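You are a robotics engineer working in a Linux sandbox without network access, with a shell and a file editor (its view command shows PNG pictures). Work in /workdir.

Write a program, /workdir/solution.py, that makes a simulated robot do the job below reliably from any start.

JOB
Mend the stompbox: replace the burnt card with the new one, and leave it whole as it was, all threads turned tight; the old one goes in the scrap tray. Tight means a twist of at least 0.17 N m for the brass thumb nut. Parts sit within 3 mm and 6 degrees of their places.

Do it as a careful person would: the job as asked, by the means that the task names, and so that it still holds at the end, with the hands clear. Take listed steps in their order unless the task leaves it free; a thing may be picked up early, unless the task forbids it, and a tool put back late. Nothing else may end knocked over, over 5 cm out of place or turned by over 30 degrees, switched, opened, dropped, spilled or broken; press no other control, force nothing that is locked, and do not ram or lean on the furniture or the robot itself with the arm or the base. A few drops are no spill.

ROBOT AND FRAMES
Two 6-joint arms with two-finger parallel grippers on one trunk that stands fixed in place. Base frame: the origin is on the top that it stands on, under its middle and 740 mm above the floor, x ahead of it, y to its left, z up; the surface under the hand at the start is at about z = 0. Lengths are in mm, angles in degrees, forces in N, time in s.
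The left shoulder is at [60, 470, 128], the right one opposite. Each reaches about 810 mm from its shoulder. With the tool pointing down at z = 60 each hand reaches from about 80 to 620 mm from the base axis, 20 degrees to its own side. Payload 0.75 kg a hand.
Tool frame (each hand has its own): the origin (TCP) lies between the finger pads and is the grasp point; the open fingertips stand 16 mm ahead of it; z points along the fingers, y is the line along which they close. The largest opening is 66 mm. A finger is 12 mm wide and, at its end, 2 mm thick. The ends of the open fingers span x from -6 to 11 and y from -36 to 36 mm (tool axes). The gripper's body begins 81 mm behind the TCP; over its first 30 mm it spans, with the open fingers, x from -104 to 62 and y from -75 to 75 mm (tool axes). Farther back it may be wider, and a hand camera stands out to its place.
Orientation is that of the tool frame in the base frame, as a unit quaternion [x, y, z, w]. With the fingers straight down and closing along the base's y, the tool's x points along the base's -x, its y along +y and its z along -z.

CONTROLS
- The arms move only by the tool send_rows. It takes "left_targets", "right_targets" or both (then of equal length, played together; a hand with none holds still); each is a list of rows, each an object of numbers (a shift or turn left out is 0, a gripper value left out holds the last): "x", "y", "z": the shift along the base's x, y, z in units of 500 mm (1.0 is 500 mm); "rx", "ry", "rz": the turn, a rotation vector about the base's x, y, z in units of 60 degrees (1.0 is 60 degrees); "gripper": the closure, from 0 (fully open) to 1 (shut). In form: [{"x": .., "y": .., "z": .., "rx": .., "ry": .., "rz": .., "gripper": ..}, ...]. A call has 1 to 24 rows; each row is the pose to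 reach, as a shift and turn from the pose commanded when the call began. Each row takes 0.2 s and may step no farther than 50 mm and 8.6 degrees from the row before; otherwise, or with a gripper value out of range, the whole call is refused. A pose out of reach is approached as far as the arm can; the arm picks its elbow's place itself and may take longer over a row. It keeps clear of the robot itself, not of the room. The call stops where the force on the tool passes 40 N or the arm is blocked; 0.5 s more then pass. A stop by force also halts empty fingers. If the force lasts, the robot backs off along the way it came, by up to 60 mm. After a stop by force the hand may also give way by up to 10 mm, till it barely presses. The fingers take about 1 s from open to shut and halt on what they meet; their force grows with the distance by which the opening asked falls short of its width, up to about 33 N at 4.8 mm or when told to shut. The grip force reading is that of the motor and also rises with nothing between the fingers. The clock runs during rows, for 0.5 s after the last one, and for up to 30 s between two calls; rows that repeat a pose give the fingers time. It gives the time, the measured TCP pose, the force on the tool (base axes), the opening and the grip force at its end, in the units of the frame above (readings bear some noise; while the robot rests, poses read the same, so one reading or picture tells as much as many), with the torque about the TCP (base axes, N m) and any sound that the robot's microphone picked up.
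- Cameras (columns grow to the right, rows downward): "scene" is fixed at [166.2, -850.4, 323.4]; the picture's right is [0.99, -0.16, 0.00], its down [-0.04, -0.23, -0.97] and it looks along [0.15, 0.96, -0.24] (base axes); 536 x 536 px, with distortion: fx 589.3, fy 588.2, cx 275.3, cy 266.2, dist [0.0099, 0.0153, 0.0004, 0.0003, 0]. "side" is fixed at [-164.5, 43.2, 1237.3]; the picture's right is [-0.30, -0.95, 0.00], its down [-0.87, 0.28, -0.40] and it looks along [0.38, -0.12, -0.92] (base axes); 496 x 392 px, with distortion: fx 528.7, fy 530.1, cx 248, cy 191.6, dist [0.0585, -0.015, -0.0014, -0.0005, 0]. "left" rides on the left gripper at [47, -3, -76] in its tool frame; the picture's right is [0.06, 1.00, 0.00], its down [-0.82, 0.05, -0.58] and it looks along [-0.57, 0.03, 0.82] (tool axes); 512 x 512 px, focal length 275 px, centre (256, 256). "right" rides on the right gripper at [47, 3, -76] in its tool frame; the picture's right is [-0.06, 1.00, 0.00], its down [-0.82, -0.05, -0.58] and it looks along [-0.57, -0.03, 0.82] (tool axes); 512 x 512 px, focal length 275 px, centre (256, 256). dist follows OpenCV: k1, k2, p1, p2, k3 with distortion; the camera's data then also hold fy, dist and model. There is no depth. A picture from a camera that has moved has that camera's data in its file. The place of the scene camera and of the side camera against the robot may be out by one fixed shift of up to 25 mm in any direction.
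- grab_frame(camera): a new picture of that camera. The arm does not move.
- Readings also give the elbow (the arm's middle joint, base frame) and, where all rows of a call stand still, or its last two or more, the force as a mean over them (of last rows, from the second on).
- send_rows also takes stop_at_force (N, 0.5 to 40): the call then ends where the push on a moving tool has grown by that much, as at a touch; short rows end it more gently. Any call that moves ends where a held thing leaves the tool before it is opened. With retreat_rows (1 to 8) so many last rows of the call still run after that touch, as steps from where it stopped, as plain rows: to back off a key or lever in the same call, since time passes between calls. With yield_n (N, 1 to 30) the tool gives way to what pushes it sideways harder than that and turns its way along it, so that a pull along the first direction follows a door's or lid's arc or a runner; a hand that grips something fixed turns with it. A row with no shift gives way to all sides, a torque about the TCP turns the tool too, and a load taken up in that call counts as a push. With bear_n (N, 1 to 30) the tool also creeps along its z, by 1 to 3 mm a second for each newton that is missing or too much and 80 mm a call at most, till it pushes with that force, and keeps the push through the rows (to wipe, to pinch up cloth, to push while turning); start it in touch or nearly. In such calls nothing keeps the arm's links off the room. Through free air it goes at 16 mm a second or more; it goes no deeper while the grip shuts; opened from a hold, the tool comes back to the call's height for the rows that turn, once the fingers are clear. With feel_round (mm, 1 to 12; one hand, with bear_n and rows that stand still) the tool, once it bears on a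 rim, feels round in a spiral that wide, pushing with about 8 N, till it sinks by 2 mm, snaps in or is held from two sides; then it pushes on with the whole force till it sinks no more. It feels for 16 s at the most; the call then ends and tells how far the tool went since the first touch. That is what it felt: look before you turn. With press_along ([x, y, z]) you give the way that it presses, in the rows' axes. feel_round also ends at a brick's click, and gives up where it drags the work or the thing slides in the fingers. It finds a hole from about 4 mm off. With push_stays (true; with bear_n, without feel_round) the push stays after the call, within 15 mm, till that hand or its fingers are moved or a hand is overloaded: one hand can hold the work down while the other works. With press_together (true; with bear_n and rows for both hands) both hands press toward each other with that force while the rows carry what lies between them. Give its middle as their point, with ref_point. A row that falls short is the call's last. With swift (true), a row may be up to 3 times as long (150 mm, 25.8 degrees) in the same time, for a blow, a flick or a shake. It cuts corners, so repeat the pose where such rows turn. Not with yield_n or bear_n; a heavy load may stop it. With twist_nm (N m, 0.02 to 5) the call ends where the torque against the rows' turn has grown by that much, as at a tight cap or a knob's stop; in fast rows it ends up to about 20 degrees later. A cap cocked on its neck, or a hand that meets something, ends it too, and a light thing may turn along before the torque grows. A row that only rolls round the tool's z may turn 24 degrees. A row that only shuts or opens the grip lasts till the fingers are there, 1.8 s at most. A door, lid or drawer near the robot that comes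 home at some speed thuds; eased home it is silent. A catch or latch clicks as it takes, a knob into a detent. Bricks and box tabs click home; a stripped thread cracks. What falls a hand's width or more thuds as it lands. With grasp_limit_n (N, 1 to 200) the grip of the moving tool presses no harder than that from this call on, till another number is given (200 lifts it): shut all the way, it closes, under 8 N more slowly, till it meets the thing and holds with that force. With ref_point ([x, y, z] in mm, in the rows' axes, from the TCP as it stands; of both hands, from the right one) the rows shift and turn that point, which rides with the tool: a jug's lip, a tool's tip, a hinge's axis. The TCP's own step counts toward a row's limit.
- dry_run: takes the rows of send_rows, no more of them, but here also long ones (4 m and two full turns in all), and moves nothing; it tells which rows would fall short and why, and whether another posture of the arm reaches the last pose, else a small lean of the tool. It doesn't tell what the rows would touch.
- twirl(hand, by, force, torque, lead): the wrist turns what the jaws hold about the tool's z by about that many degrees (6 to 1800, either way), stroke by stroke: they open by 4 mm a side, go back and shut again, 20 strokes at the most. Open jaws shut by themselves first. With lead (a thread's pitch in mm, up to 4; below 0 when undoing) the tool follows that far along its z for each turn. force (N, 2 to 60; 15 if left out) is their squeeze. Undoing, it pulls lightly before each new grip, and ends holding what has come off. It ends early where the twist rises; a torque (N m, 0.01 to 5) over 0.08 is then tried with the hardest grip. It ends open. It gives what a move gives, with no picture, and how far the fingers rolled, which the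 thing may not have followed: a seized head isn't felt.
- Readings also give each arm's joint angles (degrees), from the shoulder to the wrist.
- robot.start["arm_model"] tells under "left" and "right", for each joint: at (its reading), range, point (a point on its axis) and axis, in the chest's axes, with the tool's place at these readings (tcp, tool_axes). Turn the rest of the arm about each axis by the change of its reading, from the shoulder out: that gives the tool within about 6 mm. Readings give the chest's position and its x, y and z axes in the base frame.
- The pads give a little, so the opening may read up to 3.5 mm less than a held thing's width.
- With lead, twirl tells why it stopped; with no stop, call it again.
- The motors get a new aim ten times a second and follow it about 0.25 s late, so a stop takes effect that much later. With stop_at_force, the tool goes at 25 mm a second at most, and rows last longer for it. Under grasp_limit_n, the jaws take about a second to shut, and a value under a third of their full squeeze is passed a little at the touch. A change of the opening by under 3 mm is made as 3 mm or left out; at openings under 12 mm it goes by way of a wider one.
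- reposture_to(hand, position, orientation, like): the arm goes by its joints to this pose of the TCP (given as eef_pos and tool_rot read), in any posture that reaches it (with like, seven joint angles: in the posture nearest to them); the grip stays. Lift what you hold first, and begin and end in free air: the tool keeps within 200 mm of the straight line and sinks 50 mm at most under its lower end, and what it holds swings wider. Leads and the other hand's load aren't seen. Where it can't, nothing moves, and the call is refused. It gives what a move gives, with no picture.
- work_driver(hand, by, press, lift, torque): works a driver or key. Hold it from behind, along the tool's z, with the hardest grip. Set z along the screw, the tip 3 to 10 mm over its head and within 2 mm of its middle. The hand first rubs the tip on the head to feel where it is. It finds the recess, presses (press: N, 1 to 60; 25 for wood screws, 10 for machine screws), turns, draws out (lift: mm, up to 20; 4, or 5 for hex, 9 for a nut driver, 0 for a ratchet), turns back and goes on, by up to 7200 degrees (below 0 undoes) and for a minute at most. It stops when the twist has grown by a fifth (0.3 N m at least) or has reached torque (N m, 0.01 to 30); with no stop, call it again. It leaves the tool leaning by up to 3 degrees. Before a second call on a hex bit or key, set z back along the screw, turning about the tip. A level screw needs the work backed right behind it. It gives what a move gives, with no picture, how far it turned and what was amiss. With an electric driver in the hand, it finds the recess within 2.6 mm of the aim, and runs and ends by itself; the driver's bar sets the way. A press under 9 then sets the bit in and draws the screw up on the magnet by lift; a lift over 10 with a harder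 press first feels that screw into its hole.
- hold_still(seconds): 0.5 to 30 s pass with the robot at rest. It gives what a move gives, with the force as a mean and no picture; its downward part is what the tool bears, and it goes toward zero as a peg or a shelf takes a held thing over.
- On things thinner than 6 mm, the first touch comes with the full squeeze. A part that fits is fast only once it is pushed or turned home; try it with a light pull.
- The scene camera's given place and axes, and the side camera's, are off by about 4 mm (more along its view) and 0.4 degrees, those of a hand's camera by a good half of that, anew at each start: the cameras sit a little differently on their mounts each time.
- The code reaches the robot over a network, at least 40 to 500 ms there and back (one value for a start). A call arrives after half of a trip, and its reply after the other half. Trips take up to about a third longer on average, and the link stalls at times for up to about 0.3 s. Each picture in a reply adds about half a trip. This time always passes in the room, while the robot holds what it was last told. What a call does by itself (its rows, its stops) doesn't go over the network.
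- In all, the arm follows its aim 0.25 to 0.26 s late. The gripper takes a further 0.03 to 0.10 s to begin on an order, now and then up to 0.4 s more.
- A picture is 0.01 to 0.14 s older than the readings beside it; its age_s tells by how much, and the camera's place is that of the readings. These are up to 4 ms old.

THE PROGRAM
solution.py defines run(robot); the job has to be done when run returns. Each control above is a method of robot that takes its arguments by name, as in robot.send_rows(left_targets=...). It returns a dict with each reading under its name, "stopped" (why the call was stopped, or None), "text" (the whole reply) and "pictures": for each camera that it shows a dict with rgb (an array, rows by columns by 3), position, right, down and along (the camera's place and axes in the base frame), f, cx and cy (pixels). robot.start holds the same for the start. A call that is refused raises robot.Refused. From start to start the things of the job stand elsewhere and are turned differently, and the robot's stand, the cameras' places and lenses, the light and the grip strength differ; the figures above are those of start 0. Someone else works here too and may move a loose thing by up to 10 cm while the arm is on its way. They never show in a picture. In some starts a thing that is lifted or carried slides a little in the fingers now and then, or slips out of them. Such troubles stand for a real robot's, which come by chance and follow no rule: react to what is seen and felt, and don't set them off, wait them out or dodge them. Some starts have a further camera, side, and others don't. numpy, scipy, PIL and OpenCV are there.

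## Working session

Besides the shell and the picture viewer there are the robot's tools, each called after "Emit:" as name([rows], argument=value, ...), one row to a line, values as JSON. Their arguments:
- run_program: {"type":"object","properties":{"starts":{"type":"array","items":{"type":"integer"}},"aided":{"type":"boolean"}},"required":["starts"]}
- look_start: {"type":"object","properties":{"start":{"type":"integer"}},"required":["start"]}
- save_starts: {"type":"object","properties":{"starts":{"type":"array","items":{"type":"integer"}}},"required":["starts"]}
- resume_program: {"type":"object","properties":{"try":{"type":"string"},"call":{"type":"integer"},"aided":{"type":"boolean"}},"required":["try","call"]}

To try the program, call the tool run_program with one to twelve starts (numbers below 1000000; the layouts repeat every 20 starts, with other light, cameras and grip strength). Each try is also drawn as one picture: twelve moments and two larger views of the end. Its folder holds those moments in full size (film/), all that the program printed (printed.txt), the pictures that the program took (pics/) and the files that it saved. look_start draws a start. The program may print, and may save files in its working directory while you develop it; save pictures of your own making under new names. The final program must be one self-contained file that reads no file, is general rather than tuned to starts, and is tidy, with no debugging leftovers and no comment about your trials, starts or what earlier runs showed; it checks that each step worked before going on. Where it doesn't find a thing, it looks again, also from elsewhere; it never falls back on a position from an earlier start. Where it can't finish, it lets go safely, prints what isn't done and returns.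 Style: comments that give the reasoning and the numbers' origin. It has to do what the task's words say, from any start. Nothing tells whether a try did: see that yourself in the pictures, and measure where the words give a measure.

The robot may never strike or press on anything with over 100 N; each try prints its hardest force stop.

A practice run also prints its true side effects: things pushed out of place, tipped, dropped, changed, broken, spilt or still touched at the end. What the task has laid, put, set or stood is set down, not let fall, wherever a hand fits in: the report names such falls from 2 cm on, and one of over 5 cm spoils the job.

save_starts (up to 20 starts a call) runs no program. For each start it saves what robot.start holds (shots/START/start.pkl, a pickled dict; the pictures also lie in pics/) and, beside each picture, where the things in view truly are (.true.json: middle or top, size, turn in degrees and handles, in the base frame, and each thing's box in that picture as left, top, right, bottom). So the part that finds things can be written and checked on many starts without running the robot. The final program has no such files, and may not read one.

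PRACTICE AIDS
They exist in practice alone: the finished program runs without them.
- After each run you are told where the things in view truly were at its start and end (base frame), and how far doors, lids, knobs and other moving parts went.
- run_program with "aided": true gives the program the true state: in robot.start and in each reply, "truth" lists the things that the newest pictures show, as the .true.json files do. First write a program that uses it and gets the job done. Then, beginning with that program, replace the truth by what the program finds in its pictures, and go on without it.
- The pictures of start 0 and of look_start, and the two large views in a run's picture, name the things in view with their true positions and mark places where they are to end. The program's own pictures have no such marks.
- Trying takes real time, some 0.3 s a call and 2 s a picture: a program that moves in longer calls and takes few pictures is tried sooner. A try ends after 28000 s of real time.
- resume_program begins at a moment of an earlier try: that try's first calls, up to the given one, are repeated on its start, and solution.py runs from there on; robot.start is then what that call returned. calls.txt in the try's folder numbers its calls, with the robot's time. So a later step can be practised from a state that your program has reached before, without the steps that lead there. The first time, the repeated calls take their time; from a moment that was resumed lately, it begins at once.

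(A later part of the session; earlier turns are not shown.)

```bash
cd /workdir; cat src/d_hand.py; cat src/z_dev.py src/x_exp.py
```

```text
# ---------------------------------------------------------------- a hand that sees

class Hand(Arm):
    """An arm with its camera. Poses here are the read ones, righted by the lean that level things show."""

    def __init__(self, robot, side):
        super().__init__(robot, side)
        self.outward = np.sign(self.shoulder[1])
        # The fingers show in every picture, which tells where the camera truly sits against them.
        view = View(robot.start['pictures'][side])
        self.given = inv(self.home) @ view.read
        fit = view.fit(fingers(self.width), inv(self.given), (3, 3, 3, 0.3, 0.3, 0.3), (20, 14, 8, 4, 2), self.given[:3, 3])
        self.mount = inv(fit.T) if fit.share > 0.5 else self.given
        say(side, 'mount', self.mount[:3, 3] - self.given[:3, 3], fit.share)  #D
        self.lean, self.view = np.zeros(3), view
        self.part, self.grip, self.grip_width = None, np.eye(4), 0.0

    def swing(self, T):
        """The turn of the arm's plane; the lean comes from the joints, so it turns with that."""
        out = T[:2, 3] - self.shoulder[:2]
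        return pose(yaw=np.degrees(np.arctan2(out[1], out[0])))[:3, :3]

    def tool(self, read=None):
        read = self.read if read is None else read
        return turned(read, self.swing(read) @ self.lean)

    def reading(self, T):
        return turned(T, -self.swing(T) @ self.lean)

    def reachable(self, T, margin=8.0):
        """The pose, tipped outward about the held part (or the TCP) as far as it takes to reach it."""
        about, axis = (T @ self.grip)[:3, 3], -self.swing(T)[:, 1]
        for _ in range(80):
            if self.spare(self.reading(T)) >= margin:
                break
            T = pose(about, turn=0.5 * axis) @ pose(-about) @ T
        return T

    # ------------------------------------------------------------ moving

    def go(self, T, within=None, step=30.0, opening=None):
        """Move there, again if need be till the readings are within so many mm."""
        T = self.reachable(T)
        for attempt in range(4):
            done = self.move(self.reading(T), step, None if attempt else opening, learn=not attempt)
            self.check_grip()
            miss = between(self.tool(), T)
            if not done or within is None or max(norm(miss[:2]), abs(miss[2]) / 2, norm(miss[3:]) / 1.5) < within:
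                break
        # Friction leaves the tool up to 6 mm off after one move, and 3 mm after several.
        if not done or miss[2] < (-9 if within is None else -4.5):
            self.relax()
            raise Setback(f'the {self.side} hand met something on its way')

    def relax(self):
        self.move(self.read, learn=False)

    def travel(self, T, opening=None):
        """Go there by way of a height that clears everything: the nuts, at 64 mm, stand highest."""
        def lifted(T):
            lowest = T[2, 3] - 16 if self.part is None else apply(T @ self.grip, self.part.bounds)[:, 2].min()
            return raised(T, max(0, 82 - lowest))

        if between(self.tool(), lifted(self.tool()))[2] > 5:
            self.go(lifted(self.tool()), step=15)
        self.go(lifted(T), opening=opening)
        if between(self.tool(), T)[2] < -8:
            self.go(T, step=20)

    # ------------------------------------------------------------ looking

    def look(self, behind=None):
        """A new picture. A held part is fitted anew, as it may have slid; behind is the thing that it hides."""
        picture = self.robot.grab_frame(camera=self.side)['pictures'][self.side]
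        self.view = view = View(picture)
        self.read = view.read @ inv(self.given)
        self.joints = self.solve(self.read, self.joints)
        view.front = [(fingers(self.width), inv(self.mount))]
        keep(self, picture)  #D
        if self.part is not None:
            others = [] if behind is None else [(behind.shape, self.in_view(behind))]
            # All that shows of a nut is an arc of its top, which doesn't tell how deep it sits.
            T, depth = inv(self.mount) @ self.grip, 1.0 if self.part.period else 0.05
            fit = self.part.fit(view, T, (4, 3, 2), (1.5, 1.5, 1.5 * depth, 2, 2, 2), others)
            if fit.share < 0.75:
                tries = [self.part.fit(view, T @ pose((x, 0, z * depth)), (12, 8, 5, 3, 2), (5, 5, 5 * depth, 6, 10, 6), others)
                         for x in (-4, 0, 4) for z in (-4, 0)]
                fit = max([fit, *tries], key=lambda other: other.share + 0.1 * (other is fit))
            drawn(self.part, fit, T, self.mount)  #D
            if fit.share > 0.45:
                self.grip = self.mount @ fit.T
            view.front.append((self.part.shape, inv(self.mount) @ self.grip))
        return view

    def in_view(self, thing):
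        return inv(self.tool() @ self.mount) @ thing.pose

    def sight(self, thing, radius=30, view=None):
        """Look for the thing, standing level within radius of where it was, and tell whether it is there."""
        view = view or self.look(thing)
        fit = thing.find(view, self.in_view(thing), radius)
        T = fit and self.tool() @ self.mount @ fit.T
        if fit is None or norm(righting(T)) > 10 or abs(T[2, 3] - thing.pose[2, 3]) > 25:
            say('  #%d NOT FOUND' % (len(LOG) - 1), thing.name, radius, fit and (T[:3, 3], righting(T)))  #D
            return False
        self.adopt(thing, fit)
        return True

    def track(self, thing):
        """Look at the thing again, trusting the last sighting the more the less the hand has moved since.

        From close by, or past a held part, too few edges show to tell its distance and tilt afresh.
        """
        hand, tool, lean, spread = thing.sighting
        if hand is not self:
            return self.sight(thing)
        self.lean = lean.copy()
        view, way = self.look(thing), between(tool, self.tool())
        drift = np.array([1, 1, 0.3, 0.15, 0.15, 0.4]) * (1 + (norm(way[:3]) + 2 * norm(way[3:])) / 60)
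        fit = thing.fit(view, self.in_view(thing), (8, 5, 3, 2), np.hypot(spread, drift))
        if fit.share < thing.least or fit.count < 30:
            say('  #%d LOST TRACK' % (len(LOG) - 1), thing.name, '%.2f' % fit.share, fit.count); LOG[-1]['fits'].append((thing.name, fit.T, fit.share, getattr(fit, 'dbg', None), None))  #D
            return self.sight(thing, view=view)
        self.adopt(thing, fit)
        return True

    def adopt(self, thing, fit):
        """Take the fit as the thing's pose. The thing stands level, so any tilt that it shows is the hand's lean."""
        drawn(thing, fit, self.in_view(thing), inv(fit.T), self)  #D
        if thing.period and not thing.astray:
            self.lean += self.swing(self.read).T @ righting(self.tool() @ self.mount @ fit.T) / (1 + np.sum(fit.spread[3:5] ** 2))
        T = self.tool() @ self.mount @ fit.T @ pose(thing.pivot)
        thing.pose = (T if thing.astray else turned(T, righting(T))) @ pose(-thing.pivot)
        thing.sighting = self, self.tool(), self.lean.copy(), fit.spread

    def offset(self, thing, goal):
        """How far the held part (or the tool) is from the goal, a pose in the thing's frame."""
        return between(goal, inv(thing.pose) @ self.tool() @ self.grip)

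    def align(self, thing, goal, within):
        """Move and look in turn till the held part (or the tool) is within so many mm of the goal."""
        for _ in range(5):
            self.go(thing.pose @ goal @ inv(self.grip), within=0.7 * within, step=10)
            if not self.track(thing):
                raise Setback(f'the {thing.name} was lost from sight')
            miss = between(self.tool() @ self.grip, self.reachable(thing.pose @ goal @ inv(self.grip)) @ self.grip)
            say('   align', miss)  #D
            if max(norm(miss[:2]), abs(miss[2]) / 2, norm(miss[3:5]) / 2.5, abs(miss[5]) / 1.5) < within:
                return
        if norm(miss[:2]) > 3 * within:
            raise Setback(f"the hand can't be lined up with the {thing.name}")

    # ------------------------------------------------------------ holding and feeling

    def spans(self, width):
        """Whether the shut fingers are on a thing that wide: the pads give, so the opening reads a little less."""
        return width - 4.5 < self.width < width + 2

    def hold(self, part, width):
        self.set_opening(0)
        say('hold', part.name, self.width)  #D
        if not self.spans(width):
            raise Setback(f"the {part.name} isn't between the fingers")
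        self.part, self.grip, self.grip_width = part, inv(self.tool()) @ part.pose, self.width

    def check_grip(self):
        if self.part is not None and (self.width < self.grip_width - 5 or 'left the tool' in str(self.reply['stopped'])):
            part, part.astray = self.part, True
            self.release(min(self.grip_width + 16, 66))
            raise Setback(f'the {part.name} slipped out of the fingers')

    def release(self, opening):
        if self.part is not None:
            self.part.pose = self.tool() @ self.grip
        self.part, self.grip = None, np.eye(4)
        self.set_opening(opening)

    def lower(self, depth):
        """Sink by up to depth, and tell whether something was met: then the arm falls behind by what 3 N bend it."""
        goal, behind = self.read.copy(), 1.5 + self.bend(3.0)
        step = np.clip(behind / 2, 1.5, 2.5)
        for _ in range(int(np.ceil((depth + behind) / step))):
            goal = raised(goal, -step)
            done = self.move(goal, learn=False)
            self.check_grip()
            say('   lower', between(goal, self.read)[:3], 'behind %.1f' % behind)  #D
            if not done or self.read[2, 3] - goal[2, 3] > behind:
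                return True
        return False

    def seek(self, thing, seat, rim, play):
        """Start the held part in its seat, whose rim is so many mm high. Tells how far it has sunk past the rim.

        The arm is too soft sideways to slide a part about, so it tries one spot after another. The pictures are good
        to about 0.8 mm; each miss makes the spots within play mm of it unlikely, and the likeliest one left comes next.
        """
        def over(spot, height):
            return thing.pose @ seat @ pose((*spot, height)) @ inv(self.grip)

        # A touch 3.5 mm off the middle is sure to meet the rim, and so gives its height as the readings have it.
        # It lies across the arm's plane, as a push makes the tool creep along that plane.
        aside = thing.pose[:3, :3].T @ self.swing(self.read)[:, 1]
        self.go(over(3.5 * aside[:2], rim + 6), within=1.2, step=8)
        touched = self.lower(12)
        felt = self.offset(thing, seat)[2]
        say('   rim felt at %.1f of' % felt, rim, self.offset(thing, seat))  #D
        if not touched or abs(felt - rim) > 6:
            raise Setback(f"the {self.part.name} didn't meet its seat at the height that the pictures gave")
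        if not self.part.period:
            # The picture fixed the nut's direction from the camera; the touch fixes how far off it is.
            ray = apply(self.grip, self.part.high * [0, 0, 1]) - self.mount[:3, 3]
            self.grip, felt = pose(ray / ray[2] * (felt - rim)) @ self.grip, rim

        spots = np.mgrid[-3:3.1:0.2, -3:3.1:0.2]
        chance = np.exp(-0.5 * (norm(spots, axis=0) / 0.8) ** 2) + 0.003
        drift = np.zeros(2)
        for _ in range(16):
            self.go(raised(self.tool(), felt + 2.5 - self.offset(thing, seat)[2]))
            spot = spots.reshape(2, -1)[:, cv2.GaussianBlur(chance, (0, 0), play / 0.2).argmax()]
            self.go(over(spot - drift, felt + 2.5), within=1.0, step=10)
            self.move(self.reading(self.reachable(over(spot - drift, felt - 3 - self.bend(1.5)))), step=2, learn=False)
            self.check_grip()
            at = self.offset(thing, seat)
            say('   peck', spot, at)  #D
            if at[2] < felt - 2.2:
                self.lower(rim + 2)
                return felt - self.offset(thing, seat)[2]
            chance *= 1 - 0.8 * (np.abs(spots - at[:2, None, None]).max(axis=0) < play)
            drift, felt = drift + 0.4 * (at[:2] - spot), max(felt, at[2] - 1.5)
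        raise Setback(f"the {self.part.name} won't go into its place")


import pickle, os, time, traceback
np.set_printoptions(suppress=True,linewidth=220,precision=2)
LOG=[]; JL=[]; OUT=open('log.txt','w'); ROBOT=[None]
def say(*a): print(ROBOT[0].k-1,*a,file=OUT,flush=True)
def mark(t): say('=====',t,'t=%.0f'%ROBOT[0].t())
def keep(hand,picture):
    LOG.append(dict(tag='%d'%(ROBOT[0].k-1),hand=hand.side,pic=picture,w=hand.width,mount=hand.mount,tool=hand.tool(),fits=[],truth=ROBOT[0].calls[ROBOT[0].k-1][2].get('truth')))
def drawn(thing,fit,prior,frame,hand=None):
    LOG[-1]['fits'].append((thing.name,fit.T,fit.share,getattr(fit,'dbg',None),prior))
    if hand is None: say('  #%d held'%(len(LOG)-1),thing.name,'%.2f'%fit.share,fit.count,'moved',between(frame@prior,frame@fit.T),'at',(frame@fit.T)[:3,3],'sd',fit.spread)
    else:
        W=hand.tool()@hand.mount@fit.T; d=between(np.eye(4),inv(prior)@fit.T)
        say('  #%d %s saw'%(len(LOG)-1,hand.side[0]),thing.name,'%.2f'%fit.share,fit.count,'at',W[:3,3],'%.1f'%yaw_of(W),'moved',d[[0,1,2,5]],'lean',hand.lean[:2],'spare %.0f'%hand.spare(hand.read))
def rep(H,tag,names=()):
    r=H.reply; s=H.side
    say(tag,r['stopped'] or '',H.read[:3,3],'f',r[s+'_ft_force'],'tq %.2f'%(np.array(r[s+'_torque'])@H.read[:3,2]),'w',H.width,r[s+'_finger_force'],'q6 %.1f'%H.joints[5],'lag %.2f'%(H.solve(H.aim,H.joints)-H.joints)[5],{k:v for k,v in r.items() if not k.startswith(('left_','right_','chest','left joints','right joints','stops so')) and k not in('t','text','stopped','truth','pictures')} or '',' '.join('%s %d,%d,%d/%d/%d'%(t['name'][:9],*t['centre'],t['yaw'],t['tilt']) for t in r.get('truth',[]) if t['name'] in names and 'centre' in t))
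class Rec:
    def __init__(self,robot,replay=None,upto=0):
        self.robot=robot; self.Refused=robot.Refused
        self.calls=[('start',{},robot.start)]
        if replay: self.calls=pickle.load(open('/workdir/runs/%s/calls.pkl'%replay,'rb'))[:upto+1]
        self.start=self.calls[0][2]; self.k=1
    def t(self): return max(c[2].get('t',0) for c in self.calls[:self.k])
    def __getattr__(self,name):
        def call(**kw):
            if self.k<len(self.calls):
                n,a,r=self.calls[self.k]; self.k+=1
                assert n==name,(self.k-1,n,name)
                return r
            r=getattr(self.robot,name)(**kw)
            self.calls.append((name,kw,r)); self.k+=1
            if 'heard' in r: say('HEARD',r['heard'])
            return r
        return call
_run=run
def run(robot):
    ROBOT[0]=Rec(robot,*REPLAY); t0=time.process_time()
    try: _run(ROBOT[0])
    except Exception: say(traceback.format_exc()); print(traceback.format_exc()[-600:])
    finally:
        mark('end cpu %.0f'%(time.process_time()-t0))
        pickle.dump(JL,open('jl.pkl','wb')); pickle.dump(LOG,open('log.pkl','wb')); pickle.dump(ROBOT[0].calls,open('calls.pkl','wb'))


def experiment(job): pass
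```

```bash
cd /workdir; cat src/e_job.py; cat tmp/sum.sh; ls runs | tail -30
```

```text
# ---------------------------------------------------------------- the job

# Where the pads' middle lies in the tool's frame, and where it takes each part (the cards by their transformer).
PADS = (4, 0, 9)
ON_CARD, ON_COVER = (0, 2.1, 20), (0, 0, 29)


class Job:
    def __init__(self, robot):
        self.robot = robot
        self.hands = [Hand(robot, side) for side in ('left', 'right')]
        self.box = Thing('stompbox', BODY, dict(orange=70, brass=12, black=12, cream=8, burnt=12, table=45))
        self.cover = Thing('cover', COVER, dict(orange=70, black=12, table=45), period=180)
        self.nuts = [Thing('thumb nut', NUT, dict(brass=30, table=30), period=0) for _ in NUT_SEATS]
        self.burnt = Thing('burnt card', BURNT_CARD, dict(burnt=50, singed=10, blue=8, table=40), least=0.55)
        self.card = Thing('new card', NEW_CARD + BOARD, dict(green=35, wood=40, white=6, yellow=6, table=20))
        self.board = Thing('spares board', BOARD, dict(wood=60, table=40))
        self.tray = Tray('scrap tray', TRAY, dict(shade=60, table=40), period=180)
        self.seats = {self.burnt: SEAT, self.card: SEAT, self.cover: SEAT, **dict(zip(self.nuts, NUT_SEATS))}
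        self.fitted = [self.burnt, self.cover, *self.nuts]
        self.rebuild()

    def rebuild(self):
        """Give the box the shape that it has now."""
        cards = [part for part in self.fitted if part in (self.burnt, self.card)]
        shown = [part for part in self.fitted if part not in cards or self.cover not in self.fitted]
        inside = GAP if self.cover in shown else [] if cards else SOCKET
        shapes = [placed(NUT_TOP if part in self.nuts else part.shape, self.seats[part]) for part in shown]
        # Put back, the cover sits up to 1.3 mm off its place, so it alone is fitted; the body's edges would disagree.
        body = placed(BODY, np.eye(4), scope=0) if self.card in cards and self.cover in shown else BODY
        self.box.reshape(sum(shapes, body + inside))

    # ------------------------------------------------------------ finding

    def use(self, hand):
        """Take the other hand out of the way."""
        for other in self.hands:
            rest = pose((200, 330 * other.outward, 200)) @ DOWN
            if other is not hand and norm(between(other.tool(), rest)[:3]) > 20:
                other.travel(rest, opening=66)
        return hand

    def nearest(self, T):
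        return min(self.hands, key=lambda hand: norm(T[:2, 3] - hand.shoulder[:2]))

    def survey(self, thing, hands, height=0.0):
        """Search the bench from four places with each hand; each picture spans some 200 by 560 mm."""
        for hand in hands:
            self.use(hand)
            for x, y in ((260, 130), (170, 150), (350, 130), (260, 260)):
                T = pose((x, y * hand.outward, 250)) @ DOWN
                if norm(between(hand.tool(), T)) > 15:
                    hand.travel(T)
                thing.pose = pose((x + 20, 120 * hand.outward, height))
                if hand.sight(thing, 230):
                    return
        thing.pose = None
        raise Setback(f'the {thing.name} is nowhere in sight')

    def find_things(self):
        left, right = self.hands
        self.survey(self.box, [left, right])
        self.survey(self.card, [left, right], 9)
        self.board.pose = self.card.pose
        self.survey(self.tray, [right, left])

    def look_round(self, hand, thing):
        """Find a thing that isn't where it was from higher up, and tell whether it is in sight."""
        x, y = thing.pose[:2, 3]
        for ahead in (0, -90, 90):
            hand.travel(pose((np.clip(x + ahead, 170, 400), y, 230)) @ DOWN)
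            if hand.sight(thing, 150):
                return True
        return False

    def approach(self, hand, thing, goal, opening=None):
        """Bring the held part (or the tool) over the goal, a pose in the thing's frame, and sight the thing.

        From 130 mm up all of it shows. If it has been moved, the step has to be planned anew.
        """
        planned = thing.pose
        for _ in range(3):
            above = thing.pose @ goal @ inv(hand.grip)
            hand.travel(raised(above, 130 - above[2, 3]), opening)
            if not (hand.sight(thing, 45) or self.look_round(hand, thing)):
                break
            if norm(between(planned, thing.pose)[[0, 1, 5]]) > 50:
                raise Setback(f'the {thing.name} has been moved')
            if norm(hand.offset(thing, goal)[[0, 1, 5]]) < 30 and hand.tool()[2, 3] < 150:
                return
        thing.astray = thing in self.seats
        raise Setback(f"the {thing.name} can't be made out where it was")

    def reach_for(self, hand, thing, goal, opening):
        """Come down on the goal in stages, looking at each; the last one leaves 5 mm and more round the fingers."""
        self.approach(hand, thing, goal, opening)
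        hand.align(thing, raised(goal, 42), 3.0)
        hand.align(thing, raised(goal, 18), 1.5)
        hand.go(thing.pose @ goal, within=1.0, step=8)

    # ------------------------------------------------------------ planning

    def plan_grip(self, tools, poses):
        """The hand, and that one of these tool poses on a part, with which the part is best reached at all its poses."""
        def cost(option):
            hand, (rank, tool) = option
            wanted = [hand.reading(raised(T @ tool, up)) for T in poses for up in (0, 70)]
            spare, roll = min(map(hand.spare, wanted)), max(abs(hand.roll_at(T)) for T in wanted)
            return rank + 2 * max(0, 22 - spare) - 0.01 * spare + 0.02 * roll + 3 * max(0, roll - 150)

        best = min(((hand, option) for hand in self.hands for option in tools), key=cost)
        say('grip', best[0].side, best[1][0], 'cost %.0f' % cost(best))  #D
        return self.use(best[0]), best[1][1]

    def across(self, point):
        """Tool poses that grip a part across. Tipping the tool about its closing line gains up to 100 mm of reach."""
        return [(abs(pitch), pose(point, turn=(0, pitch, 0)) @ pose(yaw=yaw) @ DOWN @ pose(np.negative(PADS)))
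                for pitch in range(-30, 31, 3) for yaw in (0, 180)]

    def on_nut(self, height):
        """Tool poses along a nut's axis, best with the camera over the box's body, which shows the most edges."""
        return [(abs(yaw - 90) / 10, pose((0, 0, height), yaw) @ DOWN) for yaw in (90, 60, 120)]

    def obstacles(self, but):
        things = [self.box, self.board, self.tray, self.cover, self.burnt, self.card, *self.nuts]
        return [thing for thing in things if thing is not but and thing not in self.fitted and thing.pose is not None]

    def free_place(self, hand, part, near):
        """The nearest place on the bench with 45 mm of room for the open fingers all round."""
        x, y = np.meshgrid(np.arange(60, 520, 10), np.arange(-400, 400, 10))
        places = np.c_[x.ravel(), y.ravel(), 0 * x.ravel()]
        reach = norm(places[:, :2] - hand.shoulder[:2], axis=1)
        # The leaflet stands behind the box and the leads lie beyond y = 405. The gripper's body needs 195 mm from the
        # mast, and the arm works from 195 to 555 mm from its shoulder.
        back = max(440, self.box.pose[0, 3] + 130)
        choices = []
        for turn in (0, -30, 30, -60, 60, 90) if part.period else (0,):
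            points = places[:, None] + apply(pose(yaw=yaw_of(near) + turn), part.bounds[::2])
            room = np.min([thing.gaps(points) for thing in self.obstacles(part)]
                          + [back - points[..., 0], 430 - np.abs(points[..., 1])], axis=(0, 2))
            room = np.min([room, norm(places, axis=1) - 150, reach - 150, 600 - reach], axis=0)
            worth = 20 * np.minimum(room, 45) - norm(places - near[:3, 3], axis=1) - 0.5 * abs(turn)
            choices.append((worth.max(), room[worth.argmax()], pose(places[worth.argmax()], yaw_of(near) + turn)))
        _, room, place = max(choices, key=lambda choice: choice[0])
        say('free place', part.name, place[:2, 3], '%.0f' % yaw_of(place), 'room %.0f' % room, 'in box', apply(inv(self.box.pose), place[:3, 3])[:2])  #D
        return place

    # ------------------------------------------------------------ carrying

    def carry(self, hand, goal):
        """Take the held part to the goal, 25 mm over whatever lies beneath, so that it can't fall far."""
        tools = [hand.tool(hand.forward(joints)[0])
                 for joints in hand.path(hand.reading(hand.reachable(goal @ inv(hand.grip))), 10)]
        bounds = np.array([apply(T @ hand.grip, hand.part.bounds) for T in tools])
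        beneath = [(thing.gaps(bounds).min(axis=1) < 20) * apply(thing.pose, thing.bounds)[:, 2].max()
                   for thing in self.obstacles(hand.part)]
        heights = maximum_filter1d(np.max(beneath, axis=0), 3, mode='nearest') + 25
        last = len(tools) - 1
        corners = [(0, heights[0])]
        for k in np.flatnonzero(np.diff(heights)):
            corners += [(k + (heights[k] > heights[k + 1]), height) for height in heights[k:k + 2]]
        for k, height in corners + [(last, heights[last])]:
            T = raised(tools[k], height - bounds[k, :, 2].min())
            if norm(between(hand.tool(), T)) > 8:
                hand.go(T, step=20)
        hand.go(goal @ inv(hand.grip), step=10)

    def set_down(self, hand, place):
        """Stand the held part at the place. The readings' height is out by up to 10 mm, so feel for the top."""
        part = hand.part
        self.carry(hand, raised(place, 25))
        hand.look()
        hand.go(raised(place, 13) @ inv(hand.grip), within=2.0, step=8)
        if not hand.lower(28):
            raise Setback(f'the {part.name} met nothing to stand on')
        hand.relax()
        hand.release(min(hand.width + 16, 66))
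        hand.go(raised(hand.tool(), 35), step=10)
        part.pose = turned(part.pose, righting(part.pose))
        if part in self.nuts:
            part.reshape(NUT)
        if not hand.sight(part):
            part.astray = True
            raise Setback(f"the {part.name} doesn't stand where it was set down")

    def park(self, hand):
        """Set the held part down close by, turned as little as may be."""
        now = hand.tool() @ hand.grip
        self.set_down(hand, self.free_place(hand, hand.part, pose(now[:3, 3], yaw_of(now))))

    def pick(self, hand, part, tool, width):
        self.reach_for(hand, part, tool, min(width + 16, 66))
        hand.hold(part, width)
        part.reshape({self.card: NEW_CARD, self.burnt: BURNT_CARD, self.cover: COVER}.get(part, NUT_TOP))
        hand.go(raised(hand.tool(), 20), step=5)

    def take_from_box(self, hand, part, width):
        part.pose = self.box.pose @ self.seats[part]
        hand.hold(part, width)
        self.fitted.remove(part)
        self.rebuild()

    def leave_on_box(self, hand, opening):
        self.fitted.append(hand.part)
        self.rebuild()
        hand.relax()
        hand.release(opening)

    # ------------------------------------------------------------ taking apart

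    def take_off_nut(self, nut):
        if nut not in self.fitted:
            return
        seat = self.seats[nut]
        hand, tool = self.plan_grip(self.on_nut(24.5), [self.box.pose @ seat])
        self.reach_for(hand, self.box, seat @ tool, 36)
        hand.align(self.box, seat @ tool, 1.1)
        # The thread is 6 turns long, and a stroke makes 300 of the wrist's 350 degrees.
        for stroke in range(8):
            hand.roll(150 - hand.sense * hand.joints[5], opening=36)
            hand.roll(-300, opening=0)
            rep(hand, '   stroke')  #D
            if not hand.spans(25):
                raise Setback("the thumb nut isn't between the fingers")
        nut.reshape(NUT_TOP)
        self.take_from_box(hand, nut, 25)
        hand.grip = inv(hand.tool()) @ raised(nut.pose, 6)
        start = hand.tool()
        hand.go(raised(start, 12), step=4)
        if hand.tool()[2, 3] < start[2, 3] + 4:
            self.leave_on_box(hand, 36)
            raise Setback('the thumb nut is still on its thread')
        self.park(hand)

    def take_off_cover(self):
        if self.cover not in self.fitted:
            return
        seat = self.box.pose @ SEAT
        place = self.free_place(self.nearest(seat), self.cover, seat)
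        hand, tool = self.plan_grip(self.across(ON_COVER), [seat, place])
        self.reach_for(hand, self.box, SEAT @ tool, 66)
        self.take_from_box(hand, self.cover, 52)
        # The holes leave the studs after 12 mm; the walls then pass the card with 5 mm to spare.
        hand.go(raised(hand.tool(), 15), step=5)
        hand.go(self.box.pose @ raised(SEAT, 60) @ inv(hand.grip), step=10)
        self.set_down(hand, place)

    def pull_card(self, hand):
        """A straight pull would lift the box; rocking the card about its connector frees it at about 20 degrees."""
        start, hinge, hand.heard = hand.tool(), self.box.pose @ pose((0, 33, 12)), ''
        for angle in (*range(4, 33, 4), 20, 8):
            hand.bear([hand.reading(hinge @ pose(turn=(-angle, 0, 0)) @ inv(hinge) @ start)], -5)
            rep(hand, '   pry %d' % angle)  #D
            hand.check_grip()
            if 'pop' in hand.heard:
                hand.go(raised(start, 15), step=5)
                return
        hand.go(start)
        self.leave_on_box(hand, 34)
        raise Setback("the burnt card didn't come out of its socket")

    def scrap_card(self):
        card = self.burnt
        source = self.box.pose @ SEAT if card in self.fitted else card.pose
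        lies = [pose((0, 0, 4), yaw) for yaw in (0, 180)]
        hand, tool = self.plan_grip(self.across(ON_CARD), [source, pose(self.tray.pose[:3, 3], yaw_of(source))])
        if card in self.fitted:
            self.reach_for(hand, self.box, SEAT @ tool, 34)
            self.take_from_box(hand, card, 17.7)
            self.pull_card(hand)
        else:
            self.pick(hand, card, tool, 17.7)
        lie = min(lies, key=lambda T: abs(hand.roll_at(self.tray.pose @ T @ tool)))
        self.carry(hand, raised(self.tray.pose @ lie, 50))
        self.approach(hand, self.tray, lie)
        self.set_down(hand, self.tray.pose @ lie)
        if self.tray.gaps(apply(card.pose, card.bounds)).max() > 0:
            raise Setback("the burnt card isn't inside the tray")

    # ------------------------------------------------------------ putting together

    def insert(self, part, tools, width, hover, rim, play):
        """Fetch the part and start it in its seat. Gives the hand, and how far the part has sunk past the rim.

        A held part hides most of the box, so the empty hand measures the box first, from the very same pose.
        """
        seat = self.seats[part]
        hand, tool = self.plan_grip(tools, [self.box.pose @ seat] + [part.pose] * bool(part.period))
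        self.approach(hand, self.box, seat @ tool, 66)
        hand.align(self.box, raised(seat @ tool, hover), 3.0)
        if part in self.nuts:
            box = hand.in_view(self.box)
            stud = hand.view.fit(STUD, box @ seat, (1, 1, 0.01, 0.01, 0.01, 0.01), (4, 3, 2), (0, 0, 0), [(COVER, box @ SEAT)])
            say('   stud', stud.share, stud.count, (inv(box @ seat) @ stud.T)[:2, 3])  #D
            seat = inv(box) @ stud.T if stud.share > 0.6 else seat
            turns = [pose(part.pose[:3, 3], yaw_of(self.box.pose) + yaw) for yaw in (0, 60, -60)]
            part.pose = next(T for T in turns if abs(hand.roll_at(T @ tool)) < 150)
        self.pick(hand, part, tool, width)
        hand.look()
        self.carry(hand, self.box.pose @ raised(seat, hover))
        try:
            hand.align(self.box, raised(seat, hover), 2.0)
        except Setback:
            if hand.part:
                self.look_round(hand, self.box)
            raise
        hand.heard = ''
        return hand, hand.seek(self.box, seat, rim, play)

    def fit_card(self):
        hand, sunk = self.insert(self.card, self.across(ON_CARD), 17.7, hover=50, rim=7, play=0.6)
        say('sunk %.1f' % sunk)  #D
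        for force in range(8, 33, 4):
            if 'snap' not in hand.heard:
                hand.bear([hand.read], force)
                hand.check_grip()
                rep(hand, '   bear %d' % force); say('   offset', hand.offset(self.box, SEAT))  #D
        if 'snap' not in hand.heard:
            raise Setback("the new card didn't snap into its socket")
        self.leave_on_box(hand, 34)

    def fit_cover(self):
        self.take_off_cover()
        hand, sunk = self.insert(self.cover, self.across(ON_COVER), 52, hover=58, rim=12, play=1.0)
        say('sunk %.1f' % sunk)  #D
        if sunk < 9.5:
            raise Setback("the cover didn't go all the way down")
        self.leave_on_box(hand, 66)

    def fit_nut(self, nut):
        self.take_off_nut(nut)
        seat = self.seats[nut]
        hand, sunk = self.insert(nut, self.on_nut(20), 25, hover=30, rim=10, play=0.6)
        say('sunk %.1f' % sunk)  #D
        self.leave_on_box(hand, 36)
        # Seven strokes stop 60 degrees short of the thread's end. A stop at speed would come 20 degrees late.
        for stroke in range(7):
            hand.roll(-150 - hand.sense * hand.joints[5], opening=36)
            hand.set_opening(0)
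            if not hand.spans(25):
                self.fitted.remove(nut)
                self.rebuild()
                nut.astray = True
                raise Setback("the thumb nut isn't on its stud")
            hand.bear([hand.read], 3)
            free = hand.roll(300, twist_nm=0.15)
            rep(hand, '   stroke', ('brass thumb nut', 'stompbox'))  #D
            if not free and stroke < 5:
                raise Setback('the thumb nut binds before it is down')
        hand.roll(-300, opening=36)
        self.tighten(hand)
        hand.set_opening(36)

    def tighten(self, hand):
        """Turn in steps of 3 degrees, each of which adds 0.08 N m once the nut is down.

        Stopping when three readings average 0.24 N m over the wrist's friction leaves about 0.3: well over the
        0.17 asked and under the 0.36 at which the pads slip.
        """
        friction = []
        for _ in range(9):
            hand.roll(3)
            friction.append(hand.twist())
        for _ in range(4):
            hand.set_opening(0)
            twists = []
            while hand.sense * hand.joints[5] < 155 and hand.spans(25):
                hand.roll(3)
                twists.append(hand.twist() - np.mean(friction[1:]))
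                if sum(twists[-3:]) > 3 * 0.24 or sum(twists[-8:]) > 8 * 0.2:
                    say('tight', np.array(friction), len(twists), np.array(twists[-10:])); rep(hand, 'tight', ('brass thumb nut', 'stompbox'))  #D
                    return
            hand.roll(-300, opening=36)
        raise Setback("the thumb nut doesn't come tight")

    # ------------------------------------------------------------ the whole

    def clear_up(self):
        """After a setback: free the hands, and stand any part that has gone astray on the bench."""
        for hand in self.hands:
            if hand.part is not None:
                hand.go(raised(hand.tool(), 15), step=5)
                self.park(hand)
            elif hand.tool()[2, 3] < 100:
                hand.set_opening(min(hand.width + 14, 66))
        for part in self.seats:
            if part.astray:
                self.rescue(part)

    def rescue(self, part):
        x, y = part.pose[:2, 3]  #D
        hand = self.use(self.nearest(part.pose))  #D
        for z in (230, 130):  #D
            hand.travel(pose((min(x, 400), y, z)) @ DOWN, 66); hand.look()  #D
        raise SystemError('no rescue yet')  #D

    def attempt(self, step):
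        for setbacks in range(5):
            try:
                if setbacks:
                    self.clear_up()
                step()
                return True
            except (Setback, self.robot.Refused) as why:
                print(f'Setback: {why}.')
                say('SETBACK', why)  #D
        return False

    def run(self):
        first, second = self.nuts
        steps = [('find the box, the new card and the tray', self.find_things),
                 ('take off the first nut', lambda: self.take_off_nut(first)),
                 ('take off the second nut', lambda: self.take_off_nut(second)),
                 ('take off the cover', self.take_off_cover),
                 ('put the burnt card in the tray', self.scrap_card),
                 ('plug in the new card', self.fit_card),
                 ('put the cover back', self.fit_cover),
                 ('tighten the first nut', lambda: self.fit_nut(first)),
                 ('tighten the second nut', lambda: self.fit_nut(second))]
        while steps and self.attempt(steps[0][1]):
            mark(steps[0][0])  #D
            steps.pop(0)
        self.use(None)
        print('Not done: ' + '; '.join(name for name, _ in steps) + '.' if steps else 'The stompbox is mended.')
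        experiment(self)  #D


def run(robot):
    Job(robot).run()
#!/bin/bash
# one line per run, and the setbacks
for d in /workdir/runs/$1*; do
  echo "== $(basename $d) $(tail -1 $d/log.txt | cut -c1-60) pecks $(grep -c peck $d/log.txt) | $(grep 'rim felt' $d/log.txt | awk '{printf "%s/%s ",$5,$7}')| sunk $(grep ' sunk' $d/log.txt | awk '{printf "%s ",$3}')| $(tail -1 $d/printed.txt | cut -c1-70)"
  grep "SETBACK\|SHORT\|LOST\|Error" $d/log.txt | cut -c1-170 | head -${2:-6}
done
024_start9
025_start9
026_start9
027_start9
028_start9
029_start9
030_start0
030_start1
030_start10
030_start11
030_start12
030_start2
030_start3
030_start4
030_start5
030_start6
030_start7
030_start8
031_start10
031_start3
032_start0
032_start12
032_start13
032_start14
032_start15
032_start17
032_start2
032_start4
032_start5
032_start6
```

```bash
cd /workdir; tmp/sum.sh 032 10; grep -n "rim felt" -B12 runs/032_start0/log.txt | sed -n 14,60p | cut -c1-200
```

```text
== 032_start0 509 ===== end cpu 20 t=807 pecks 3 | 6.7/7 0.4/12 1.1/12 0.8/12 2.1/12 1.1/12 | sunk 6.1 | Not done: put the cover back; tighten the first nut; tighten the secon
268 SETBACK the cover didn't meet its seat at the height that the pictures gave
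321 SETBACK the cover didn't meet its seat at the height that the pictures gave
378 SETBACK the cover didn't meet its seat at the height that the pictures gave
441 SETBACK the cover didn't meet its seat at the height that the pictures gave
507 SETBACK the cover didn't meet its seat at the height that the pictures gave
== 032_start12 651 ===== end cpu 16 t=1053 pecks 7 | 6.9/7 13.2/12 11.0/10 9.8/10 | sunk 6.3 12.9 4.3 4.1 | The stompbox is mended.
== 032_start13 604 ===== end cpu 21 t=1203 pecks 10 | 6.8/7 13.1/12 10.5/10 5.4/10 | sunk 6.7 13.3 4.0 2.8 | 
200 SETBACK the scrap tray can't be made out where it was
478 SETBACK the left hand met something on its way
495 SETBACK the left hand met something on its way
520 SETBACK the left hand met something on its way
598 SHORT stopped in row 15 (left hand): the held thing left the tool; the commanded pose is now the measured one {}
598 SETBACK the thumb nut binds before it is down
601 SETBACK the left hand met something on its way
== 032_start14 634 ===== end cpu 17 t=1157 pecks 21 | 6.9/7 13.3/12 7.5/10 11.3/10 11.3/10 | sunk 6.6 13.0 4.4 4.0 | The stompbox is mended.
293   #42 LOST TRACK stompbox 0.16 60
387 SETBACK the thumb nut won't go into its place
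== 032_start15 215 ===== end cpu 14 t=410 pecks 0 | | sunk | Not done: put the burnt card in the tray; plug in the new card; put th
170 SETBACK the right hand met something on its way
181   #25 LOST TRACK stompbox 0.56 186
181 SETBACK the stompbox was lost from sight
192   #28 LOST TRACK stompbox 0.55 187
192 SETBACK the stompbox was lost from sight
203   #31 LOST TRACK stompbox 0.56 203
203 SETBACK the stompbox was lost from sight
213   #34 LOST TRACK stompbox 0.54 196
213 SETBACK the stompbox was lost from sight
== 032_start17 311 ===== end cpu 17 t=639 pecks 3 | 6.6/7 13.4/12 | sunk 6.6 12.9 | 
293   #46 LOST TRACK thumb nut 0.00 0
293 SETBACK the thumb nut was lost from sight
307 SETBACK the thumb nut can't be made out where it was
    raise SystemError('no rescue yet')  #D
SystemError: no rescue yet
== 032_start2 519 ===== end cpu 18 t=890 pecks 6 | 6.7/7 13.3/12 10.5/10 9.7/10 | sunk 6.4 13.0 4.1 4.3 | The stompbox is mended.
151   #22 LOST TRACK stompbox 0.61 224
155   #23 LOST TRACK stompbox 0.58 199
== 032_start4 523 ===== end cpu 17 t=992 pecks 5 | 6.8/7 13.4/12 13.3/10 10.4/10 | sunk 6.3 13.2 4.4 4.1 | The stompbox is mended.
== 032_start5 323 ===== end cpu 13 t=678 pecks 4 | 6.8/7 15.9/12 | sunk 6.7 13.2 | 
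313 SHORT stopped in row 6 (left hand): the held thing left the tool; the commanded pose is now the measured one {}
314 SETBACK the thumb nut slipped out of the fingers
317 SETBACK the left hand met something on its way
319 SETBACK the left hand met something on its way
    raise SystemError('no rescue yet')  #D
SystemError: no rescue yet
== 032_start6 705 ===== end cpu 17 t=1268 pecks 25 | 6.9/7 12.9/12 6.2/10 11.1/10 11.2/10 | sunk 6.4 12.8 4.2 4.2 | The stompbox is mended.
445 SETBACK the thumb nut won't go into its place
--
158-257   #41 r saw stompbox 0.95 164 at [237.59 -64.29   2.02] -41.0 moved [ 0.04 -0.05  0.02  0.  ] lean [1.85 1.03] spare 103
159-257    align [0.53 2.36 0.45 0.16 0.04 0.15]
160-259   #42 held cover 1.00 764 moved [ 0.01  0.    0.   -0.    0.01 -0.  ] at [ 3.7   0.04 38.09] sd [0.08 0.05 0.13 0.27 0.12 0.07]
161-259   #42 r saw stompbox 0.96 165 at [237.55 -64.01   1.93] -41.0 moved [-0.21  0.12 -0.07 -0.03] lean [1.85 1.  ] spare 102
162-259    align [ 0.82  1.05  1.24  0.04 -0.11  0.18]
163-262    lower [ 0.3  1.2 -0.3] behind 5.2
164-263    lower [ 0.3  0.6 -0.4] behind 5.2
165-264    lower [0.5 0.7 0.4] behind 5.2
166-265    lower [ 0.6  0.6 -1.1] behind 5.2
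167-266    lower [0.5 0.5 0.4] behind 5.2
168-267    lower [0.5 0.8 1.3] behind 5.2
169-268    lower [ 0.5  0.9 -0.5] behind 5.2
170:268    rim felt at 0.4 of 12 [-2.38  0.7   0.4   0.34 -0.19 -0.18]
--
193-302 hold cover 51.4
194-304   #50 held cover 0.98 788 moved [-1.45 -1.19 -0.    0.03 -0.3  -0.15] at [ 3.08 -0.02 37.91] sd [0.06 0.04 0.09 0.32 0.11 0.06]
195-310   #51 held cover 0.99 762 moved [ 0.25  0.03 -0.14  0.12  0.29  0.05] at [ 3.33  0.01 37.77] sd [0.08 0.05 0.13 0.27 0.13 0.07]
196-310   #51 r saw stompbox 0.95 162 at [237.59 -64.13   1.79] -41.0 moved [ 0.02 -0.11  0.04 -0.07] lean [1.82 1.01] spare 103
197-310    align [-0.24  1.75  1.2  -0.01  0.1   0.1 ]
198-315    lower [-0.2 -0.4  0.1] behind 5.1
199-316    lower [0.7 0.4 0.8] behind 5.1
200-317    lower [0.6 0.9 0.4] behind 5.1
201-318    lower [1.  1.1 0.8] behind 5.1
202-319    lower [0.9 1.  1.4] behind 5.1
203-320    lower [0.9 0.6 0.2] behind 5.1
204-321    lower [0.9 0.3 1.2] behind 5.1
205:321    rim felt at 1.1 of 12 [-1.44 -0.45  1.08  0.31 -0.18  0.02]
--
230-359 hold cover 51.4
231-361   #60 held cover 0.97 781 moved [-1.65  0.25 -0.03  0.1  -0.29 -0.24] at [ 2.38 -0.01 38.11] sd [0.06 0.04 0.09 0.32 0.11 0.06]
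232-367   #61 held cover 0.99 761 moved [ 0.27  0.04 -0.15  0.11  0.31  0.05] at [ 2.65  0.03 37.96] sd [0.08 0.05 0.13 0.27 0.13 0.07]
233-367   #61 r saw stompbox 0.96 166 at [237.29 -64.63   1.82] -41.4 moved [-0.04  0.13  0.01 -0.06] lean [1.8  1.01] spare 104
234-367    align [ 0.19  1.3  -0.03 -0.16  0.18  0.04]
235-372    lower [-1.  -1.2 -0.8] behind 5.1
236-373    lower [0.1 0.6 0.7] behind 5.1
237-374    lower [0.2 0.5 0.2] behind 5.1
238-375    lower [-0.2  0.9  1.3] behind 5.1
239-376    lower [0.  0.7 0.8] behind 5.1
240-377    lower [0.  0.2 0.2] behind 5.1
241-378    lower [0.3 0.  0.8] behind 5.1
242:378    rim felt at 0.8 of 12 [-1.74  0.08  0.83  0.29  0.05 -0.08]
--
277-428   #73 r saw stompbox 0.93 161 at [237.48 -65.16   1.79] -41.8 moved [ 0.08  0.   -0.    0.  ] lean [1.8  0.95] spare 104
278-428    align [ 0.25  2.38  1.05  0.09 -0.07 -0.02]
279-430   #74 held cover 1.00 760 moved [ 0.   -0.02  0.01  0.03  0.    0.  ] at [ 2.94 -0.01 38.15] sd [0.09 0.05 0.13 0.27 0.13 0.08]
280-430   #74 r saw stompbox 0.95 164 at [237.48 -65.09   1.83] -41.8 moved [-0.03  0.02  0.05  0.03] lean [1.8  0.93] spare 104
```

```bash
cd /workdir; for s in 6 14 13; do echo "=== $s"; grep -n "rim felt at [567]\.[0-9] of 10" -B16 -A22 runs/032_start$s/log.txt | cut -c1-170; done
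```

```text
=== 6
196-334   #51 l saw thumb nut 0.97 84 at [279.39  89.75   3.52] -66.8 moved [ 0.2  -0.28 -0.88 -0.  ] lean [-0.33  1.64] spare 151
197-334    align [ 0.48 -1.05 -3.49 -0.1  -0.26 -0.14]
198-336   #52 l saw thumb nut 0.82 80 at [278.94  89.72   3.05] -66.8 moved [-0.16 -0.42 -0.47 -0.  ] lean [-0.33  1.64] spare 158
199-336    align [-0.13  0.62 -0.6   0.19 -0.22 -0.15]
200-338 hold thumb nut 23.8
201-340   #53 held thumb nut 0.95 36 moved [ 0.89 -0.55  0.01 -0.    0.02 -0.  ] at [ 1.17  0.24 20.46] sd [0.18 0.17 0.07 0.7  0.7  0.01]
202-348   #54 held thumb nut 0.87 33 moved [ 0.28 -0.16  0.   -0.    0.01 -0.  ] at [ 1.45  0.08 20.46] sd [0.17 0.17 0.07 0.7  0.69 0.01]
203-348   #54 l saw stompbox 0.78 276 at [344.6  -22.61   1.57] -66.8 moved [-0.1  -0.11 -0.09 -0.03] lean [-0.33  1.64] spare 65
204-348    align [ 1.45  0.31 -0.92 -0.14 -0.23 -0.12]
205-350    lower [-1.1  0.2  1.4] behind 5.7
206-351    lower [-1.7  1.4 -0.7] behind 5.7
207-352    lower [-0.9  0.5  0.8] behind 5.7
208-353    lower [-1.1  1.8  0.4] behind 5.7
209-354    lower [-0.3  0.   2.8] behind 5.7
210-355    lower [0.  0.  5.3] behind 5.7
211-356    lower [0.1 0.  7.6] behind 5.7
212:356    rim felt at 6.2 of 10 [-0.97  2.77  6.23  0.08 -0.14  0.14]
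213-360    peck [0. 0.] [-0.53  1.23 10.    0.13  0.09  0.14]
214-364    peck [0. 0.] [-0.92  0.75 10.    0.11 -0.03  0.03]
215-370    peck [ 0.2 -0.2] [-0.78  0.43  9.8   0.04  0.22  0.25]
216-376    peck [ 0.2 -0.2] [-0.62  0.07  9.89  0.16  0.2   0.25]
217-382    peck [ 0.4 -0.2] [ 0.02  0.86 10.   -0.   -0.    0.36]
218-388    peck [ 0.4 -0.4] [-0.08  1.26 10.    0.13  0.09  0.25]
219-394    peck [ 0.4 -0.4] [ 0.3   0.78  9.9   0.11 -0.02  0.36]
220-400    peck [ 0.4 -0.4] [-0.21 -0.09  9.9   0.14  0.09  0.47]
221-406    peck [ 0.6 -0.4] [ 1.05 -1.31 10.2   0.    0.    0.36]
222-412    peck [ 0.6 -0.4] [ 1.5  -0.78  9.89  0.2  -0.16  0.14]
223-415    peck [ 0.4 -0.4] [ 0.85 -3.11 10.01 -0.13 -0.09  0.14]
224-421    peck [ 0.4 -0.4] [ 1.1  -2.98 10.11 -0.02 -0.11 -0.11]
225-427    peck [ 0.4 -0.4] [ 1.2  -2.48  9.81 -0.02 -0.11 -0.33]
226-433    peck [ 0.4 -0.4] [ 1.39 -1.76 10.1   0.09 -0.14 -0.22]
227-439    peck [ 0.4 -0.4] [ 1.36 -1.7  10.01 -0.16 -0.2  -0.22]
228-445    peck [ 0.4 -0.4] [ 1.75 -0.6  10.1   0.04 -0.36 -0.22]
229-445 SETBACK the thumb nut won't go into its place
230-446 free place thumb nut [270.  90.] -67 room 45 in box [-132.97  -24.26]
231-451   #55 held thumb nut 0.82 31 moved [ 0.45  0.07  0.    0.   -0.01  0.  ] at [ 3.92  0.04 16.69] sd [0.24 0.18 0.07 0.7  0.7  0.01]
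232-453    lower [-0.3  -0.8   0.39] behind 4.6
233-454    lower [-1.1  -0.6  -0.42] behind 4.6
234-455    lower [-0.8  -0.9  -0.03] behind 4.6
=== 14
189-302    align [ 1.39  0.91 -1.98  0.32  0.06  0.06]
190-307   #46 l saw thumb nut 0.86 82 at [369.2   29.23   0.98] -161.6 moved [-0.16  0.3  -0.2   0.  ] lean [-7.   1.2] spare 60
191-307    align [ 1.75  0.83 -0.88  0.14 -0.13  0.03]
192-312   #47 l saw thumb nut 0.80 85 at [369.16  29.32   0.76] -161.6 moved [ 0.01 -0.09 -0.22  0.  ] lean [-7.   1.2] spare 60
193-312    align [0.63 0.96 0.09 0.23 0.01 0.14]
194-314 hold thumb nut 23.3
195-316   #48 held thumb nut 0.95 36 moved [-0.3  -0.54 -0.   -0.01  0.01 -0.  ] at [-0.02 -0.05 19.84] sd [0.17 0.18 0.07 0.7  0.69 0.01]
196-323   #49 held thumb nut 0.95 36 moved [-0.   -0.02 -0.   -0.01  0.02 -0.  ] at [-0.02 -0.08 19.84] sd [0.19 0.18 0.07 0.7  0.69 0.01]
197-323   #49 l saw stompbox 0.69 262 at [223.63  20.41   2.44] -162.2 moved [ 0.6   1.01 -0.43 -0.59] lean [-7.   1.2] spare 67
198-323    align [-0.5  -1.08 -1.06 -0.11 -0.34 -0.5 ]
199-325    lower [-0.3  2.  -1.3] behind 5.9
200-326    lower [0.6 0.  0.3] behind 5.9
201-327    lower [-0.7  1.5  0.3] behind 5.9
202-328    lower [ 0.7 -0.6  2. ] behind 5.9
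203-329    lower [ 0.1 -1.1  4.4] behind 5.9
204-330    lower [ 0.4 -1.9  6.9] behind 5.9
205:330    rim felt at 7.5 of 10 [-2.27  1.89  7.54  0.61  0.26  0.33]
206-333    peck [0. 0.] [-0.17  1.26  9.88  0.57  0.09 -0.02]
207-336    peck [0. 0.] [-0.34  1.36  9.89  0.42  0.12 -0.03]
208-340    peck [ 0.  -0.2] [ 0.54 -0.2   9.78  0.64 -0.   -0.02]
209-343    peck [-0.4  0. ] [-0.13  0.28  9.79  0.47  0.03  0.23]
210-346    peck [-0.6 -0.4] [-1.93 -0.42  9.98  0.54  0.34  0.23]
211-349    peck [-0.4 -0.6] [-0.25 -0.29  9.68  0.59  0.09 -0.18]
212-353    peck [0.8 0.4] [0.06 0.29 9.89 0.4  0.12 0.22]
213-357    peck [-0.2 -1. ] [ 0.86 -0.88  9.89  0.47  0.03  0.07]
214-362    peck [-0.6 -0.8] [-0.83 -1.39  9.88  0.52  0.19  0.07]
215-365    peck [-1.   0.2] [-0.45  0.72  9.78  0.58  0.1  -0.09]
216-368    peck [1.  0.6] [ 1.31  0.86  9.79  0.47  0.03 -0.09]
217-371    peck [-1.  -0.2] [-0.16 -0.45  9.89  0.48  0.03  0.07]
218-375    peck [-1.2  0. ] [-1.12  0.86  9.88  0.66 -0.   -0.01]
219-380    peck [-1.  -0.2] [-0.86 -0.77  9.99  0.4  -0.04  0.06]
220-384    peck [1.2 0. ] [ 0.34  0.42  9.98  0.71 -0.09 -0.08]
221-387    peck [1.4 0. ] [ 0.91 -0.77  9.78  0.54 -0.07 -0.02]
222-387 SETBACK the thumb nut won't go into its place
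223-388 free place thumb nut [360.  30.] -162 room 45 in box [-133.11   33.13]
224-393   #50 held thumb nut 0.84 32 moved [ 0.48  0.02  0.   -0.   -0.    0.  ] at [ 1.99 -0.11 17.38] sd [0.19 0.17 0.07 0.7  0.7  0.01]
225-395    lower [-0.6  0.5 -0.8] behind 6.0
226-396    lower [-0.8  0.6 -0.3] behind 6.0
227-397    lower [ 0.1  0.7 -0.5] behind 6.0
=== 13
286-532   #81 l saw thumb nut 0.88 69 at [424.25 -94.21   1.71] -56.0 moved [-0.54  1.56  1.36  0.  ] lean [4.05 0.61] spare 9
287-532    align [-0.23  0.62  3.52 -0.02  0.08 -0.03]
288-534   #82 l saw thumb nut 0.73 66 at [424.81 -93.8    1.67] -56.0 moved [-0.03  0.69 -0.03  0.  ] lean [4.05 0.61] spare 9
289-534    align [ 1.22 -0.19 -0.78 -0.21 -0.05  0.14]
290-539 hold thumb nut 25.9
291-541   #83 held thumb nut 0.97 38 moved [-0.54 -4.8   2.07  0.03 -0.    0.  ] at [-0.91  4.55 23.22] sd [0.28 0.28 0.25 0.7  0.69 0.01]
292-548   #84 held thumb nut 0.91 30 moved [ 0.23 -0.35  0.15  0.01 -0.01  0.  ] at [-0.68  4.2  23.38] sd [0.26 0.21 0.07 0.7  0.7  0.01]
293-548   #84 l saw stompbox 1.00 345 at [345.18  23.88   2.04] -55.1 moved [-0.24  0.91  0.98  0.92] lean [4.05 0.61] spare 84
294-548    align [ 0.42  1.27  1.34 -0.1  -0.07  0.96]
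295-551    lower [-0.7  2.1 -2.5] behind 7.3
296-552    lower [-0.5  1.   0. ] behind 7.3
297-553    lower [ 0.1 -1.3 -0.4] behind 7.3
298-554    lower [0.4 0.1 0.2] behind 7.3
299-555    lower [ 0.6 -0.3  2.7] behind 7.3
300-556    lower [ 0.7 -0.1  5.2] behind 7.3
301-557    lower [ 0.7 -0.1  7.6] behind 7.3
302:557    rim felt at 5.4 of 10 [-0.34  3.49  5.45 -0.13 -0.48 -0.14]
303-563    peck [0. 0.] [-0.77  0.75  9.69 -0.01 -0.03 -0.02]
304-569    peck [ 0.2 -0.2] [-0.59  0.54  9.58  0.1   0.02  0.15]
305-575    peck [ 0.2 -0.2] [0.54 0.24 9.58 0.1  0.02 0.15]
306-580    peck [ 0.  -0.6] [ 0.74  0.21  9.6  -0.11 -0.15  0.32]
307-585    peck [-0.2 -0.6] [ 1.74 -0.48 13.53  0.05 -0.67 -0.11]
308-588    peck [-0.2 -0.6] [ 0.8  -0.    9.52 -0.06 -0.43  0.25]
309-589    lower [0.1 0.  2.5] behind 7.4
310-590    lower [0.1 0.1 4.9] behind 7.4
311-591    lower [0.2 0.1 7.3] behind 7.4
312-592    lower [0.3 0.2 9.7] behind 7.4
313-592 sunk 2.8
314-598 SHORT stopped in row 15 (left hand): the held thing left the tool; the commanded pose is now the measured one {}
315-598    stroke stopped in row 15 (left hand): the held thing left the tool; the commanded pose is now the measured one [403.1   1.2  86.3] f [1.0, -1.1, 0.4] tq 0.06 w
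316-598 SETBACK the thumb nut binds before it is down
317-599 grip left 0.0 cost 77
318-601 SETBACK the left hand met something on its way
319-604 Traceback (most recent call last):
320-  File "solution.py", line 1326, in run
321-    try: _run(ROBOT[0])
322-         ~~~~^^^^^^^^^^
323-  File "solution.py", line 1283, in run
324-    Job(robot).run()
```

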